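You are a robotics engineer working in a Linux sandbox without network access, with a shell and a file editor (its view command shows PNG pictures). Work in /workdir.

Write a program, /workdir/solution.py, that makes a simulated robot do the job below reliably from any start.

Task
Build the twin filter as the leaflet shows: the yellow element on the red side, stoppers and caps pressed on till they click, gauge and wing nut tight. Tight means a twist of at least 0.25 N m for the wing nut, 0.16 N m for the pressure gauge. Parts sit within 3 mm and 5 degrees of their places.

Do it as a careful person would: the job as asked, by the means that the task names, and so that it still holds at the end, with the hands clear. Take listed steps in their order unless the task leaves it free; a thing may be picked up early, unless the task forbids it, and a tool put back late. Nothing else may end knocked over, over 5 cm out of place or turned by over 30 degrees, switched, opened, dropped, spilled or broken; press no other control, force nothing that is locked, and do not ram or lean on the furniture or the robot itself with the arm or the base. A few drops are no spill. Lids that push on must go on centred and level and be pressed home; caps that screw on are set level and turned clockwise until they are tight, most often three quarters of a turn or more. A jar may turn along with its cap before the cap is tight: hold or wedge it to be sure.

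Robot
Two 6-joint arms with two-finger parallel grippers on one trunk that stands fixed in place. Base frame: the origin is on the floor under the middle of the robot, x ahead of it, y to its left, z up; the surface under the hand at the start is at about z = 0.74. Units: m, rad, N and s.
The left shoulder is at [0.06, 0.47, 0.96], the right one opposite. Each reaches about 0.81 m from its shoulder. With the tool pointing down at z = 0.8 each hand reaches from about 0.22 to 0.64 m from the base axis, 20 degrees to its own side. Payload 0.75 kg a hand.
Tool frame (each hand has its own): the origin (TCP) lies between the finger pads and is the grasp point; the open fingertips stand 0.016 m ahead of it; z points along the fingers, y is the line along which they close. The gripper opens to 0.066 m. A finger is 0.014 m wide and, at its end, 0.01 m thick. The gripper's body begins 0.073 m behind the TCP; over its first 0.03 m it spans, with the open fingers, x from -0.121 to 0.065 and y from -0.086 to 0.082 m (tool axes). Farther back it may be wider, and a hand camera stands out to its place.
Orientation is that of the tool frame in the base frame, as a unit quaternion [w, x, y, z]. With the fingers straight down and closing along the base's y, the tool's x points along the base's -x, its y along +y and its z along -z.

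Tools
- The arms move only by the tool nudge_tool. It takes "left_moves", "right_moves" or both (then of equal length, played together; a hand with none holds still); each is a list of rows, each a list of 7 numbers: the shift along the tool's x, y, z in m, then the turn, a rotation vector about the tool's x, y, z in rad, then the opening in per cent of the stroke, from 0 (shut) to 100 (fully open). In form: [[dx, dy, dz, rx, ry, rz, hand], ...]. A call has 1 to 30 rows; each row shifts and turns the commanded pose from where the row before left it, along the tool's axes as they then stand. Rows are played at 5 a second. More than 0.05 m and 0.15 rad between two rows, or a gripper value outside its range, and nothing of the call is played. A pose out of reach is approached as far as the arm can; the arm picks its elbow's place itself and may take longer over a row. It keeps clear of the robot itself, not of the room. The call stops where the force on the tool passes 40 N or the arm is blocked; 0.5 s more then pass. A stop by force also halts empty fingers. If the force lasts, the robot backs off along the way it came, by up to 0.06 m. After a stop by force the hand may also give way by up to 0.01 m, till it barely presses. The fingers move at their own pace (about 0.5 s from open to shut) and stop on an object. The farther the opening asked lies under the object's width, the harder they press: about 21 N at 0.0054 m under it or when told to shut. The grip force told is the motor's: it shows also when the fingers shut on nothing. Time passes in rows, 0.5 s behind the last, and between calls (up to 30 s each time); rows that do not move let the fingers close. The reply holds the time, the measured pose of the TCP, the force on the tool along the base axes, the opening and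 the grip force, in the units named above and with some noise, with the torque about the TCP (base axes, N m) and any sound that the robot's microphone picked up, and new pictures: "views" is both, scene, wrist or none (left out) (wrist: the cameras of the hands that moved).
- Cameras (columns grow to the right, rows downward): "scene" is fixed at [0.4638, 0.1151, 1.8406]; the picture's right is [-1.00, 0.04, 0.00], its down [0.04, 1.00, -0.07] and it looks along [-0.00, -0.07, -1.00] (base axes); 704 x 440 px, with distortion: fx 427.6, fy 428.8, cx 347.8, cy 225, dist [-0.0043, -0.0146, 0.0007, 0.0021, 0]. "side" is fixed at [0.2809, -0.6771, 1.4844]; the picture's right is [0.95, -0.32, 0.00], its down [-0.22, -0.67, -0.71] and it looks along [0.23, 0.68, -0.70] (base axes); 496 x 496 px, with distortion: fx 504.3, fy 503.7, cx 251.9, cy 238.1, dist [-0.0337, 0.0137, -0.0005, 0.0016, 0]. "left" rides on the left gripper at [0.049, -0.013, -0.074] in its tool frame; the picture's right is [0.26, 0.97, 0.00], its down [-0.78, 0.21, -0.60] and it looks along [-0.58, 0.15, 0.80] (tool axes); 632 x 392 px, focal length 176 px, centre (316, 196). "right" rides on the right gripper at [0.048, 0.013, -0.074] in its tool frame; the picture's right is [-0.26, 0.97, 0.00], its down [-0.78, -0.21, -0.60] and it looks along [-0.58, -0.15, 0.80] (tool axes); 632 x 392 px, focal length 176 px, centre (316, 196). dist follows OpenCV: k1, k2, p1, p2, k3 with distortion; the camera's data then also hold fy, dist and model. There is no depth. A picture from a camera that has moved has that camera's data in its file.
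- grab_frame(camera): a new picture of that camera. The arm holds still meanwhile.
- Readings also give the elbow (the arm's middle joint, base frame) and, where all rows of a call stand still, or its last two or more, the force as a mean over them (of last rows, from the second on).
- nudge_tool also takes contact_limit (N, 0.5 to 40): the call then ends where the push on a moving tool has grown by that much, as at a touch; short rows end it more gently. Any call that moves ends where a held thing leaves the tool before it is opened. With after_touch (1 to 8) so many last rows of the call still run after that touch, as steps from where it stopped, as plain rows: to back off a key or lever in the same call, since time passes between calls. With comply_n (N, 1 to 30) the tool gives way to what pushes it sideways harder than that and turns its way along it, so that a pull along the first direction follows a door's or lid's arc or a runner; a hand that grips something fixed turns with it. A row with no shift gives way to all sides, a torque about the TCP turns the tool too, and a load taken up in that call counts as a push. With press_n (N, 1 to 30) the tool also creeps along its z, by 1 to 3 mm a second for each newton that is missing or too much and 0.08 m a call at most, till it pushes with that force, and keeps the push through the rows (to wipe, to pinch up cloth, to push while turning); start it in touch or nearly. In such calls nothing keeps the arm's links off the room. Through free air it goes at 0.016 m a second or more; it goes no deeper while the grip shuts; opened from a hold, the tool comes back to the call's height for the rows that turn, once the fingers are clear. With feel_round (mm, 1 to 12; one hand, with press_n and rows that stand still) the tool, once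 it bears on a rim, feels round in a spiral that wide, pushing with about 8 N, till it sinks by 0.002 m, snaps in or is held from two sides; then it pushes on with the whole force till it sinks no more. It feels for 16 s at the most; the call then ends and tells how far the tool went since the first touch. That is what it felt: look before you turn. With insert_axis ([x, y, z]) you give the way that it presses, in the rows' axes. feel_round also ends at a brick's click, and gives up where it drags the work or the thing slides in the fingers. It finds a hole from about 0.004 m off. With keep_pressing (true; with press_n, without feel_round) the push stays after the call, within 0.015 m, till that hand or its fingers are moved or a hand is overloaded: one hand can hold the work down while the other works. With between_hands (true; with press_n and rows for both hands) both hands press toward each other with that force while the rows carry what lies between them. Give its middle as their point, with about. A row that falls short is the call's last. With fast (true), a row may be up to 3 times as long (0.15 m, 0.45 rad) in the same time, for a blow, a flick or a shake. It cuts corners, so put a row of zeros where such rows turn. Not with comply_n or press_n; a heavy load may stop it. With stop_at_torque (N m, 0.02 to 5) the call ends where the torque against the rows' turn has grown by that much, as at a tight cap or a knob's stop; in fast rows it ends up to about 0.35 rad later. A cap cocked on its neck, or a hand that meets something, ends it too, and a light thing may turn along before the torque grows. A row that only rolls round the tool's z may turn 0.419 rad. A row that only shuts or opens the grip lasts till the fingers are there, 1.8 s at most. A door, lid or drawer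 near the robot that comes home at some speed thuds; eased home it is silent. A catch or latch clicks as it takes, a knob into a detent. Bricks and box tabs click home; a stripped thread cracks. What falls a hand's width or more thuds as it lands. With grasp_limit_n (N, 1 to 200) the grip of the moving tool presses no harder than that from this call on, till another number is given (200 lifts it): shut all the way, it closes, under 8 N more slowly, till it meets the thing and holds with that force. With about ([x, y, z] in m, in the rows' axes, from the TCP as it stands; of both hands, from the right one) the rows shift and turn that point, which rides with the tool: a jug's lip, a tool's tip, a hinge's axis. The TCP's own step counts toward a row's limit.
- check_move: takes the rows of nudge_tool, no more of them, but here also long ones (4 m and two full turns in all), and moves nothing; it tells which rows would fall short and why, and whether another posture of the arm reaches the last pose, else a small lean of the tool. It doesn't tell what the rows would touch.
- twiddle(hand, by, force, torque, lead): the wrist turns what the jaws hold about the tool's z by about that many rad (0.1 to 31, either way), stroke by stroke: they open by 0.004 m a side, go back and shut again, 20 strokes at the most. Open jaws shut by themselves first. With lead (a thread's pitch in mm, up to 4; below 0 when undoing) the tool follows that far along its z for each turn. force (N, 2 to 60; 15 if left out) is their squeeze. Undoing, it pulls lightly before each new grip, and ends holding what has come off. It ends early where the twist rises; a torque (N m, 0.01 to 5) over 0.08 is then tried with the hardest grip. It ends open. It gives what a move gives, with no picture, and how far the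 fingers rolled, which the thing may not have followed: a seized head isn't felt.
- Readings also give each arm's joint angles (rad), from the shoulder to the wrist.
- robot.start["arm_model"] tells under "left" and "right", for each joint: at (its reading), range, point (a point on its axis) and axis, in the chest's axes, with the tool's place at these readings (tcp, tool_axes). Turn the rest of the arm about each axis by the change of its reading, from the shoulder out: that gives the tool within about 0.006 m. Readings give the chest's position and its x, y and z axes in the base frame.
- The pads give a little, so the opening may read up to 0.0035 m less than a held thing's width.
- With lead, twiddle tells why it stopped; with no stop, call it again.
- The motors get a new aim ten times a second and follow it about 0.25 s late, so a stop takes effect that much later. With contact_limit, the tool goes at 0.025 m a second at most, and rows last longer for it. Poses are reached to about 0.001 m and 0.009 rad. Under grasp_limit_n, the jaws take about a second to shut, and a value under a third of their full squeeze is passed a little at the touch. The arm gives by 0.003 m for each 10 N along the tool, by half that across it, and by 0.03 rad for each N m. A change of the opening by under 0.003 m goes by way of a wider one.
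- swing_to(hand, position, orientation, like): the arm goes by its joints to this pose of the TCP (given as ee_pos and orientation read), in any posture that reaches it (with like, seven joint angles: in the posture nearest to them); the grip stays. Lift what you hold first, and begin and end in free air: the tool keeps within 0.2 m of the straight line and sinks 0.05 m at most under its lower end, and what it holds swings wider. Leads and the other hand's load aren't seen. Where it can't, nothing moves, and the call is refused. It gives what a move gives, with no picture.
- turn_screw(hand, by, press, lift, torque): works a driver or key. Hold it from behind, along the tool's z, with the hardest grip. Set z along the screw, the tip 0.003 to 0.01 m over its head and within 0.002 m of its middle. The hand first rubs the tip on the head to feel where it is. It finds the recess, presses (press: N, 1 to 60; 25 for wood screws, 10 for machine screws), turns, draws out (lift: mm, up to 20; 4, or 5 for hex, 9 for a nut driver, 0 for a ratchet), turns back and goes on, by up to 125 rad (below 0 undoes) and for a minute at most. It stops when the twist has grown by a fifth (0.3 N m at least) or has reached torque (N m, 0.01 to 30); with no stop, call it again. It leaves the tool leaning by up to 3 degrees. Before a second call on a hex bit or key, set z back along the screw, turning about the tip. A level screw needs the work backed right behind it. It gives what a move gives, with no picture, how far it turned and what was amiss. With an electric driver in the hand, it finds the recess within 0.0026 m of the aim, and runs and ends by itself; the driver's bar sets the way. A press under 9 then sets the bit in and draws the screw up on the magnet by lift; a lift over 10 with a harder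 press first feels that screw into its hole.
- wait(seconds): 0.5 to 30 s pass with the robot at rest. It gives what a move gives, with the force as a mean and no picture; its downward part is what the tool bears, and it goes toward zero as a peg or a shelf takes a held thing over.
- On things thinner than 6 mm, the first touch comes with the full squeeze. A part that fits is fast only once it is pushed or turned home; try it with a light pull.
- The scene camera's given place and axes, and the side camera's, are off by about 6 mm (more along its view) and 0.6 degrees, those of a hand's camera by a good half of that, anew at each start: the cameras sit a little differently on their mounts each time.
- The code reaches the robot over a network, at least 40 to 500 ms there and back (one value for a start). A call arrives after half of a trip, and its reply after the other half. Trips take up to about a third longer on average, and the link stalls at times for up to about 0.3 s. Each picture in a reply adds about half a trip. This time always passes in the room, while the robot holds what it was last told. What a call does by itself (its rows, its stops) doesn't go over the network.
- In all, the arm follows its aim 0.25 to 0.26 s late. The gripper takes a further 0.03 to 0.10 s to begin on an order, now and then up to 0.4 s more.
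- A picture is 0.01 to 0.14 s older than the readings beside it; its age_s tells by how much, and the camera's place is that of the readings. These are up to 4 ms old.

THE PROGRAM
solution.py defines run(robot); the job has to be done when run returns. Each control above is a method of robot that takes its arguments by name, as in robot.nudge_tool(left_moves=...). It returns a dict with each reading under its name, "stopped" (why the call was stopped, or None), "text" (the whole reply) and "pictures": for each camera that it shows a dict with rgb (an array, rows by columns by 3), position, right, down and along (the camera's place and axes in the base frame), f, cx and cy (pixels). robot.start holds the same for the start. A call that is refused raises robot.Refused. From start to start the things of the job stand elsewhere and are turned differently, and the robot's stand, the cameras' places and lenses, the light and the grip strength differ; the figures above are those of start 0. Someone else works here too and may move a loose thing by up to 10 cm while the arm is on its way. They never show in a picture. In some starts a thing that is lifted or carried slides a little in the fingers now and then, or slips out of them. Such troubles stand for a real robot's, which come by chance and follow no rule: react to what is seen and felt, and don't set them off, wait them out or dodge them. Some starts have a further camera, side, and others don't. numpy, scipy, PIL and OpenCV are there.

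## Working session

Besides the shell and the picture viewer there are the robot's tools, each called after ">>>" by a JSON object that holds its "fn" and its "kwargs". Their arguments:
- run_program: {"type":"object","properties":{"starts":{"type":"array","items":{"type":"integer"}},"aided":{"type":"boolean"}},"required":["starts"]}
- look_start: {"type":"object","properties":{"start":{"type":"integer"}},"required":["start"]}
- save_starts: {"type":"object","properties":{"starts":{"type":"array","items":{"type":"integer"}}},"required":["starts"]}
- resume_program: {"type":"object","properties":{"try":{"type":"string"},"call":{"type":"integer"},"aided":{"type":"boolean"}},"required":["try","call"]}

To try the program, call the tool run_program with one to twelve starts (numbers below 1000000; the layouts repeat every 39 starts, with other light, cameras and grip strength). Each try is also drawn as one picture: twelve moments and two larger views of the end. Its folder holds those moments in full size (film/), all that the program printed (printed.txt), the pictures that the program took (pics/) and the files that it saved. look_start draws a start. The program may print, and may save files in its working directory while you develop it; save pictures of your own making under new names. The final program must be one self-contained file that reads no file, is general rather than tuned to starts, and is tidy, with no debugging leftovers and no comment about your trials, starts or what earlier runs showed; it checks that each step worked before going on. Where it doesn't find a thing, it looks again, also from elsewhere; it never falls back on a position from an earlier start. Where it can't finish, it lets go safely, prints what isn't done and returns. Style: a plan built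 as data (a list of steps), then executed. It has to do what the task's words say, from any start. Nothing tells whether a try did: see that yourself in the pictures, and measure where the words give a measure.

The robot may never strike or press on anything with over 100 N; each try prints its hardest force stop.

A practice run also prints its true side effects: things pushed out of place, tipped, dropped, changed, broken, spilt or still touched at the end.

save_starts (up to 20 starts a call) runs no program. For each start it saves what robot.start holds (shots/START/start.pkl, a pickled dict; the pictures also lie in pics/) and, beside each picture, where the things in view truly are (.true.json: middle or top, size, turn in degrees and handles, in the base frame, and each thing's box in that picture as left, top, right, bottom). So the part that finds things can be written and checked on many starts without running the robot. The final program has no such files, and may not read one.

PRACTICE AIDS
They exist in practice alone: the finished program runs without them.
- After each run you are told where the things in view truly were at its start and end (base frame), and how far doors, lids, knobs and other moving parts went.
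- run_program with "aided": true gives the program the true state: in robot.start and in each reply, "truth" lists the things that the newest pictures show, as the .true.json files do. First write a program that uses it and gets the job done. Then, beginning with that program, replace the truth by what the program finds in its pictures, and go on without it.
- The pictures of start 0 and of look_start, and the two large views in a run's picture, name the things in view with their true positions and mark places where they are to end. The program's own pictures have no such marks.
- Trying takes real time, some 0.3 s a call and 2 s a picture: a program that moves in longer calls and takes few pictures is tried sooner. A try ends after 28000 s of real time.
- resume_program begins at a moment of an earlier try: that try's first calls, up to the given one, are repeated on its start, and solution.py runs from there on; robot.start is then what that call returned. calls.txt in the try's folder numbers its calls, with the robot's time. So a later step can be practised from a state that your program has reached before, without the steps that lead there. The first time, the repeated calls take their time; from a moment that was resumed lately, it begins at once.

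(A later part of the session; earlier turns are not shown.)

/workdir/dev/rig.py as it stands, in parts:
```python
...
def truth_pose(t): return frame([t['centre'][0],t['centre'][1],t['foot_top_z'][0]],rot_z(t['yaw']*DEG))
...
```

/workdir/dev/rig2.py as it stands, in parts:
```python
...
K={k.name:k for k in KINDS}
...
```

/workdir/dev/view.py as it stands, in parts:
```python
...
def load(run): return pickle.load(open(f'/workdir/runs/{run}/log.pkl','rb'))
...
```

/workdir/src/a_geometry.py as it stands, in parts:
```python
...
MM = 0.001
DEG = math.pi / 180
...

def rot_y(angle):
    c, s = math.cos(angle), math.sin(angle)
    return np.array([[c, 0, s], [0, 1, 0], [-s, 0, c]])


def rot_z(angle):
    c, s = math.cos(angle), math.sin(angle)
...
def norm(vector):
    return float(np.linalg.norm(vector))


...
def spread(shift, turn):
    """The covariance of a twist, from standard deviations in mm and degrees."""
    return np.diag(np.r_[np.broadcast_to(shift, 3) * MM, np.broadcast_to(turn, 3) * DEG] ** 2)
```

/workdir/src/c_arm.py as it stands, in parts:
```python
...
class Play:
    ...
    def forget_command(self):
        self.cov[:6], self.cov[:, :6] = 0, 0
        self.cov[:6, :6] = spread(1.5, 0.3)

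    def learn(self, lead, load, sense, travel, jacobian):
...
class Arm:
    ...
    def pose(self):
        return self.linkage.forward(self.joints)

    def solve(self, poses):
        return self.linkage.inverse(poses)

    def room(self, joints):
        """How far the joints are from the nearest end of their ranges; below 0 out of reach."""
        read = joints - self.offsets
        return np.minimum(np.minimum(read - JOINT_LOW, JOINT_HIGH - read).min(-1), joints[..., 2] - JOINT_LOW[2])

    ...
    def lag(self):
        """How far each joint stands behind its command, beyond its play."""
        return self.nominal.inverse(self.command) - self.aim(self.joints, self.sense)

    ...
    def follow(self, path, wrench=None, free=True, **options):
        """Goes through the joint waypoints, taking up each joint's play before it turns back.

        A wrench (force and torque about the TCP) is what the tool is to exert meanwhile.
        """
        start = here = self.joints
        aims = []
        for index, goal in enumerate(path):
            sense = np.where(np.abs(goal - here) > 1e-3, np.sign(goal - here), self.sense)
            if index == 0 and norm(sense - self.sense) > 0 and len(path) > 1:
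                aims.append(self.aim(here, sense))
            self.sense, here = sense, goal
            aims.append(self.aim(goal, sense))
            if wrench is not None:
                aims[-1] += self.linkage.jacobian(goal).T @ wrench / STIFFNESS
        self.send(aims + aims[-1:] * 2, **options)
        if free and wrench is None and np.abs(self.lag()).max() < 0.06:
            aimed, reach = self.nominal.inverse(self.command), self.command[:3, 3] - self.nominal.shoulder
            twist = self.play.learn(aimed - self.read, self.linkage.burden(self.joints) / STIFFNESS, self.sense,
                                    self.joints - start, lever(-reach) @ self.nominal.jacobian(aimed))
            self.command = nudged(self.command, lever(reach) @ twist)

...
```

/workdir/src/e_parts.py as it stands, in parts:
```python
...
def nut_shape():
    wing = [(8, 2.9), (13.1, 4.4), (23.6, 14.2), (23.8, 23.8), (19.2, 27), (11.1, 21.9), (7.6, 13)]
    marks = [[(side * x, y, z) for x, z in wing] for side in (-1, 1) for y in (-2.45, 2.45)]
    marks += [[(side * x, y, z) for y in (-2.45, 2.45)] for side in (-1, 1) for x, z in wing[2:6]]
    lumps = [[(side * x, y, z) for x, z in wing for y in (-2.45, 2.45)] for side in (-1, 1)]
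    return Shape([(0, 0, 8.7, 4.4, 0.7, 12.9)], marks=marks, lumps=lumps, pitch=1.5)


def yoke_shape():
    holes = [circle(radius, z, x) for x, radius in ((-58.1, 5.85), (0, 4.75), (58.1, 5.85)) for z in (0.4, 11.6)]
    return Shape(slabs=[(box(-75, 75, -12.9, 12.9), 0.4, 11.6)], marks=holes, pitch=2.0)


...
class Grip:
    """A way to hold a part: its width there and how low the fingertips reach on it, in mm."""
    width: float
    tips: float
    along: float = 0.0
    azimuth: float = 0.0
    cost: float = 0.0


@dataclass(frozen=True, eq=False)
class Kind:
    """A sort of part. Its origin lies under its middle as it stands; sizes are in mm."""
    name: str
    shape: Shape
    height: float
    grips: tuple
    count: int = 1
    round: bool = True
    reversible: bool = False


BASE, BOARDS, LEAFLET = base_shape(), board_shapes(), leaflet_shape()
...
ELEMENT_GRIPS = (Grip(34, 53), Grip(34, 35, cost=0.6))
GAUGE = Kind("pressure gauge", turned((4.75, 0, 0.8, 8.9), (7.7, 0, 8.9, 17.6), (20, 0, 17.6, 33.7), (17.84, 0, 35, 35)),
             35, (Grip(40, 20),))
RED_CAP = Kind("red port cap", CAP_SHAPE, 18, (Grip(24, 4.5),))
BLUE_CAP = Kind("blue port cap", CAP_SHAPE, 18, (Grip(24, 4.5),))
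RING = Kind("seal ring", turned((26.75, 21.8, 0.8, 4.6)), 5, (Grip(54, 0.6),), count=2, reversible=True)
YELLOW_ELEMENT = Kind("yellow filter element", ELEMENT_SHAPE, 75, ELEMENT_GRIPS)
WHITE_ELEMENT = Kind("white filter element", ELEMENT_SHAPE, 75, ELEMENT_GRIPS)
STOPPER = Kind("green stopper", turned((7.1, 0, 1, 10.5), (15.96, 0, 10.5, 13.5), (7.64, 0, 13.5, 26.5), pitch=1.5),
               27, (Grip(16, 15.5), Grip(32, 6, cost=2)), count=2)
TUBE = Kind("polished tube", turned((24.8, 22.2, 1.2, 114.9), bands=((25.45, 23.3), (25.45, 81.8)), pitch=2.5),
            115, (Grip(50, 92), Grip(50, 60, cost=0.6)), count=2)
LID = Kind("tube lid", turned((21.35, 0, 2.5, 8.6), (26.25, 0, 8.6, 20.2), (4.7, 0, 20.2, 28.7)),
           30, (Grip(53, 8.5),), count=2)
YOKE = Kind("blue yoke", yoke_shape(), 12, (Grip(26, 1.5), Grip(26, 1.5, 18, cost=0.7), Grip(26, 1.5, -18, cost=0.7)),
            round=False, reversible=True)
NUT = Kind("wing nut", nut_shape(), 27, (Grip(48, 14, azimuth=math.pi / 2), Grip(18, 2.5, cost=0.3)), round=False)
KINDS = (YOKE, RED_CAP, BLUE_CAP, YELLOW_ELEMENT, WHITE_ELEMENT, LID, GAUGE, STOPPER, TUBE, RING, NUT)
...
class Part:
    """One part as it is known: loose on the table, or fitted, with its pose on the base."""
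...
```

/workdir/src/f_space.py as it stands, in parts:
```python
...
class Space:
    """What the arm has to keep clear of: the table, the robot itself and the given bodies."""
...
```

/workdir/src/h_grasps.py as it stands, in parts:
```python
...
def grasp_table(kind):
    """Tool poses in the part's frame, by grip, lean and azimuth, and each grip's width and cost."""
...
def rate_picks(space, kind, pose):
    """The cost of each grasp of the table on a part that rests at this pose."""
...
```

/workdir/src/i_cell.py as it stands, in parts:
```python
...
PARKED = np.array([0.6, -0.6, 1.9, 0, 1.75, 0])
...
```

View /workdir/tmp/c.png

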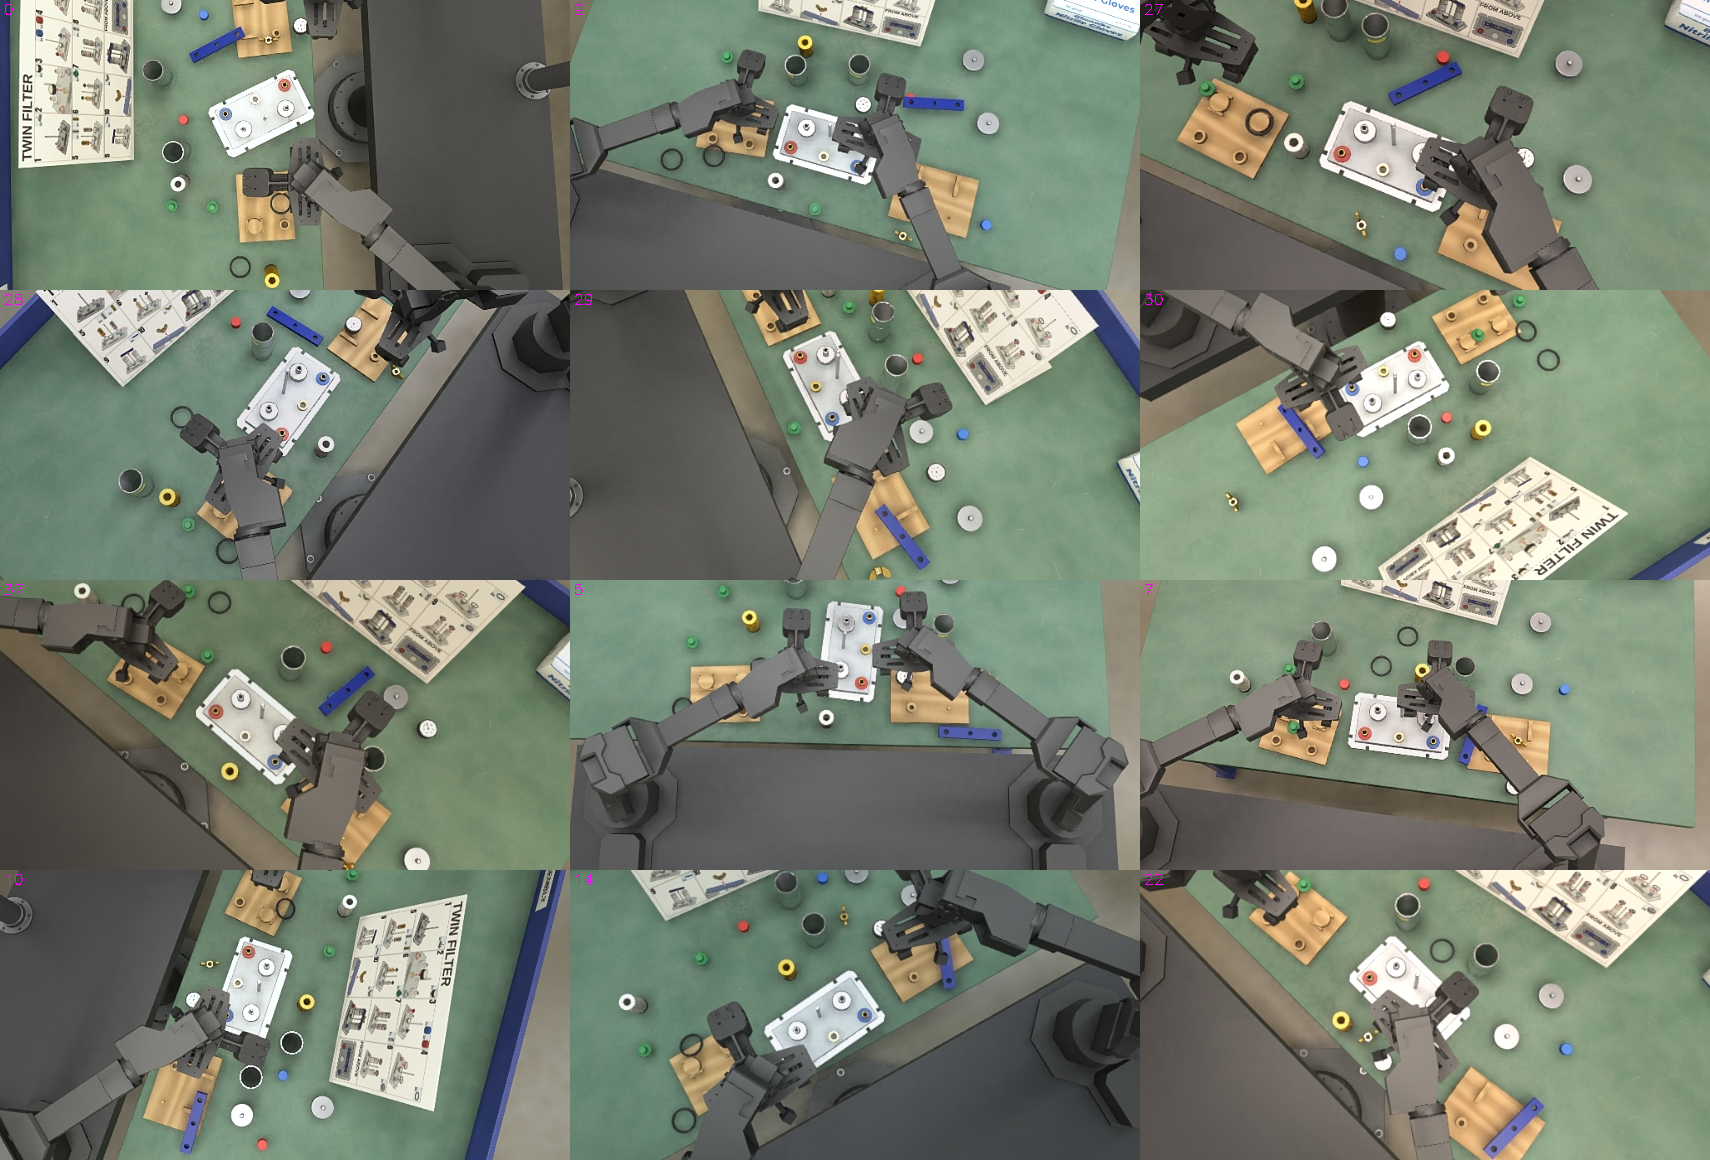

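```bash
cd /workdir; cat > tmp/feas2.py <<'E'
import sys,json; sys.path[:0]=['dev']
from rig2 import *
import f_space
for n,name in [(0,'red port cap'),(9,'red port cap'),(27,'red port cap'),(28,'red port cap'),(29,'red port cap'),(30,'red port cap'),(37,'blue port cap'),(5,'seal ring'),(7,'seal ring'),(9,'seal ring'),(10,'seal ring'),(14,'seal ring'),(22,'seal ring'),(36,'seal ring'),(9,'yellow filter element'),(30,'white filter element'),(5,'blue yoke'),(8,'blue yoke')]:
    s=pickle.load(open(f'shots/{n}/start.pkl','rb'));T=json.load(open(f'shots/{n}/pics/000_scene.true.json'))['things']
    class R: start=s
    arms=[Arm(R,h) for h in SIDES]
    for a,sg in zip(arms,(1,-1)): a.read=PARKED*(sg,1,1,1,1,1)
    B=truth_pose(T[0]);parts=[Part(K[t['name']],truth_pose(t)) for t in T[1:]]
    for p,t in zip(parts,T[1:]):
        if p.kind.name!=name: continue
        def f(skip,a,o): return rate_picks(Space(a,o,[(BASE,B)]+[(q.kind.shape,q.pose) for q in parts if q not in skip]),p.kind,p.pose)
        if any(np.isfinite(f((),a,o).min()) for a,o in(arms,arms[::-1])): continue
        out=[]
        for a,o in (arms,arms[::-1]):
            q=a.solve(p.pose@grasp_table(p.kind));out.append(f'{a.side}: reach {(a.room(q)>0).sum()} alone {np.isfinite(f([x for x in parts if x is not p],a,o)).sum()} single '+str([x.kind.name for x in parts if x is not p and norm(x.middle-p.middle)<.25 and np.isfinite(f([x],a,o).min())]))
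        print(n,name,t['centre'],t['tilt'],t['foot_top_z'],*out)
E
python3 tmp/feas2.py
```

```text
0 red port cap [0.638, 0.054, 0.749] 0 [0.74, 0.758] left: reach 20 alone 2 single ['polished tube'] right: reach 0 alone 0 single []
9 red port cap [0.544, -0.297, 0.749] 0 [0.74, 0.758] left: reach 0 alone 0 single [] right: reach 267 alone 183 single ['blue yoke']
27 red port cap [0.606, 0.015, 0.749] 0 [0.74, 0.758] left: reach 12 alone 4 single [] right: reach 1 alone 0 single []
28 red port cap [0.661, -0.125, 0.749] 0 [0.74, 0.758] left: reach 0 alone 0 single [] right: reach 30 alone 10 single ['polished tube']
29 red port cap [0.612, -0.017, 0.749] 0 [0.74, 0.758] left: reach 0 alone 0 single [] right: reach 13 alone 3 single ['polished tube']
30 red port cap [0.537, -0.03, 0.749] 0 [0.74, 0.758] left: reach 28 alone 5 single ['polished tube'] right: reach 74 alone 18 single ['polished tube']
37 blue port cap [0.562, -0.258, 0.749] 1 [0.74, 0.758] left: reach 0 alone 0 single [] right: reach 234 alone 142 single ['blue yoke']
5 seal ring [0.279, 0.391, 0.748] 11 [0.738, 0.758] left: reach 320 alone 0 single [] right: reach 0 alone 0 single []
5 seal ring [0.382, 0.203, 0.748] 13 [0.738, 0.758] left: reach 318 alone 0 single [] right: reach 0 alone 0 single []
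7 seal ring [0.636, -0.072, 0.742] 0 [0.74, 0.745] left: reach 0 alone 0 single [] right: reach 21 alone 8 single ['yellow filter element', 'polished tube']
9 seal ring [0.28, 0.126, 0.748] 12 [0.738, 0.758] left: reach 323 alone 0 single [] right: reach 81 alone 0 single []
10 seal ring [0.252, 0.348, 0.748] 12 [0.738, 0.758] left: reach 314 alone 0 single [] right: reach 0 alone 0 single []
14 seal ring [0.439, 0.261, 0.752] 21 [0.736, 0.768] left: reach 312 alone 0 single [] right: reach 0 alone 0 single []
22 seal ring [0.551, 0.02, 0.742] 0 [0.74, 0.745] left: reach 52 alone 5 single ['polished tube'] right: reach 31 alone 0 single []
36 seal ring [0.3, 0.198, 0.747] 11 [0.738, 0.757] left: reach 336 alone 0 single [] right: reach 11 alone 0 single []
9 yellow filter element [0.594, -0.017, 0.777] 0 [0.74, 0.815] left: reach 38 alone 29 single ['polished tube'] right: reach 100 alone 51 single ['polished tube', 'polished tube']
30 white filter element [0.615, -0.084, 0.777] 0 [0.74, 0.815] left: reach 0 alone 0 single [] right: reach 132 alone 65 single ['polished tube']
5 blue yoke [0.231, -0.307, 0.746] 0 [0.74, 0.752] left: reach 0 alone 0 single [] right: reach 98 alone 0 single []
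8 blue yoke [0.24, -0.367, 0.746] 0 [0.74, 0.752] left: reach 0 alone 0 single [] right: reach 91 alone 0 single []
```

```bash
cd /workdir; python3 - <<'E'
import re
def sub(path,old,new,cnt=1):
    s=open(path).read();assert old in s,(path,old);open(path,'w').write(s.replace(old,new) if cnt==0 else s.replace(old,new,cnt))
sub('src/a_geometry.py','''def rot_y(angle):
    c, s = math.cos(angle), math.sin(angle)
    return np.array([[c, 0, s], [0, 1, 0], [-s, 0, c]])


''','')
sub('src/e_parts.py','''    """A way to hold a part: its width there and how low the fingertips reach on it, in mm."""
    width: float
    tips: float
    along: float = 0.0
    azimuth: float = 0.0
''','''    """A way to hold a part: its width there and how low the fingertips reach on it, in mm.

    With cant, the hand comes tipped sideways and the part rights itself between the pads.
    """
    width: float
    tips: float
    along: float = 0.0
    azimuth: float = 0.0
    cant: float = 0.0
''')
sub('src/e_parts.py','''    """A sort of part. Its origin lies under its middle as it stands; sizes are in mm."""
    name: str
    shape: Shape
    height: float
    grips: tuple
''','''    """A sort of part. Its origin lies under its middle as it stands; sizes are in mm.

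    rests are the tilts about its x, in degrees, at which it can lie on a level surface.
    """
    name: str
    shape: Shape
    height: float
    grips: tuple
    rests: tuple
''')
sub('src/e_parts.py','35, (Grip(40, 20),))','35, (Grip(40, 20),), (0, 48, 90, 180))')
sub('src/e_parts.py','18, (Grip(24, 4.5),))','18, (Grip(24, 4.5),), (0, 90, 180))',0)
sub('src/e_parts.py','(Grip(54, 0.6),), count=2','(Grip(54, 0.6),), (0,), count=2')
sub('src/e_parts.py','75, ELEMENT_GRIPS)','75, ELEMENT_GRIPS, (0, 90, 180))',0)
sub('src/e_parts.py','Grip(32, 6, cost=2)), count=2)','Grip(32, 6, cost=2)), (0, 46, 123, 180), count=2)')
sub('src/e_parts.py','Grip(50, 60, cost=0.6)), count=2)','Grip(50, 60, cost=0.6)), (0, 90), count=2)')
sub('src/e_parts.py','(Grip(53, 8.5),), count=2)','(Grip(53, 8.5),), (0, 90, 157), count=2)')
sub('src/e_parts.py','''YOKE = Kind("blue yoke", yoke_shape(), 12, (Grip(26, 1.5), Grip(26, 1.5, 18, cost=0.7), Grip(26, 1.5, -18, cost=0.7)),
            round=False, reversible=True)''','''YOKE_GRIPS = (Grip(26, 2), Grip(26, 2, 18, cost=0.7), Grip(26, 2, -18, cost=0.7), Grip(26, 5, cant=10 * DEG, cost=3))
YOKE = Kind("blue yoke", yoke_shape(), 12, YOKE_GRIPS, (0, 90), round=False, reversible=True)''')
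sub('src/e_parts.py','''NUT = Kind("wing nut", nut_shape(), 27, (Grip(48, 14, azimuth=math.pi / 2), Grip(18, 2.5, cost=0.3)), round=False)''',
'''NUT = Kind("wing nut", nut_shape(), 27, (Grip(48, 14, azimuth=math.pi / 2), Grip(18, 5, cost=0.3)), (0, 90, 180),
           round=False)''')
sub('src/c_arm.py','''        self.cov[:6, :6] = spread(1.5, 0.3)
''','''        self.cov[:6, :6] = spread(5, 1)

    def sure(self):
        return np.trace(self.cov[:3, :3]) < (6 * MM) ** 2
''')
sub('src/c_arm.py','if free and wrench is None and np.abs(self.lag()).max() < 0.06:','if free and wrench is None and (np.abs(self.lag()).max() < 0.06 or not self.play.sure()):')
E
grep -n "rot_y" src/*.py; grep -E "stroke|fine|STOP" runs/010_start26/log.txt | cut -c1-150 | sed -e 's/ w \[.*//' | head -24
```

```text
[74 210s]   STOP the right arm was stopped: stopped in row 14 (right hand): the torque grew by the amount asked; the commanded pose is now the measure
[74 210s]     stroke 0 110 deg got 55.9 tq -0.16 at [1.  0.3 4.7 0.5] lag [-2. 31.  9.  3. -3.  0.]
[75 211s]     fine 55 behind 0.5 tq -0.09 at [1.  1.2 5.  0.6] lag [ 7. 15. -0.  8.  6. 22.]
[76 212s]     fine 60 behind 0.9 tq 0.16 at [ 2.4 -0.9  5.2  1.1] lag [  7.  23. -14.   0.  14.  30.]
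[77 214s]     fine 65 behind 0.7 tq 0.11 at [ 3.2 -1.5  3.9  1.1] lag [  6.  24. -21.   4.  16.  23.]
[78 215s]     fine 70 behind 0.3 tq 0.07 at [ 2.9 -1.5  4.4  1.2] lag [  6.  22. -14.   3.   9.  19.]
[79 216s]     fine 75 behind 0.5 tq 0.12 at [ 2.8 -1.4  4.8  1.2] lag [  6.  26. -21.   6.  15.  18.]
[80 218s]     fine 80 behind 0.2 tq 0.14 at [ 2.  -1.5  4.6  1.2] lag [  6.  20. -10.   6.   6.  15.]
[81 219s]     fine 85 behind 0.7 tq 0.15 at [ 1.8 -2.5  4.1  1.1] lag [  3.  24. -20.   9.  14.  16.]
[82 220s]     fine 90 behind 0.7 tq 0.10 at [ 0.8 -3.   4.7  1.1] lag [  2.  22. -14.   9.  10.  15.]
[83 222s]     fine 95 behind 0.6 tq 0.14 at [ 0.7 -3.4  4.9  1.2] lag [  2.  23. -15.   7.  10.  14.]
[84 223s]     fine 100 behind 1.1 tq 0.16 at [ 0.3 -3.3  5.1  1. ] lag [ -0.  29. -29.  12.  20.  15.]
[85 224s]     fine 105 behind 0.7 tq 0.15 at [-0.2 -3.6  4.5  1.4] lag [  2.  26. -23.   4.  16.  13.]
[86 226s]     fine 110 behind 0.8 tq 0.17 at [-0.5 -4.1  5.1  1.3] lag [  1.  28. -26.   4.  16.  12.]
[97 245s]     fine 0 behind 0.1 tq -0.03 at [-1.4  0.1  6.9  0.1] lag [-0.  6. 12.  3.  6.  2.]
[98 246s]     fine 5 behind 0.5 tq 0.07 at [-0.5 -0.2  7.   0.1] lag [ 0. 10.  5.  3. 10. 11.]
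[99 248s]     fine 10 behind 0.4 tq 0.10 at [-0.8 -0.5  7.1  0.2] lag [-0.  9.  6.  5.  9.  9.]
[100 249s]     fine 15 behind 0.3 tq 0.09 at [-0.3 -0.2  6.8  0.1] lag [-1. 10.  4. 10. 10.  4.]
[101 250s]     fine 20 behind 0.1 tq 0.08 at [-0.5  0.1  7.1  0.3] lag [-0. 11.  2. 14. 11.  0.]
[102 252s]     fine 25 behind 0.1 tq 0.10 at [-0.4 -0.6  6.9  0.2] lag [0. 8. 9. 8. 2. 7.]
[103 253s]     fine 30 behind 0.1 tq 0.09 at [-0.2  0.2  7.   0.1] lag [ 1.  9.  6. 12.  5.  6.]
[104 254s]     fine 35 behind -0.2 tq 0.07 at [-0.1  0.3  6.4  0.2] lag [ 0.  9.  3. 19.  7. -5.]
[105 256s]     fine 40 behind -0.5 tq 0.14 at [-0.3 -0.4  6.8  0.3] lag [ 1.  8.  8. 14.  2. -5.]
[106 257s]     fine 45 behind -0.4 tq 0.08 at [-0.1  0.1  7.1  0.4] lag [ 2. 11.  2. 16.  7. -4.]
```

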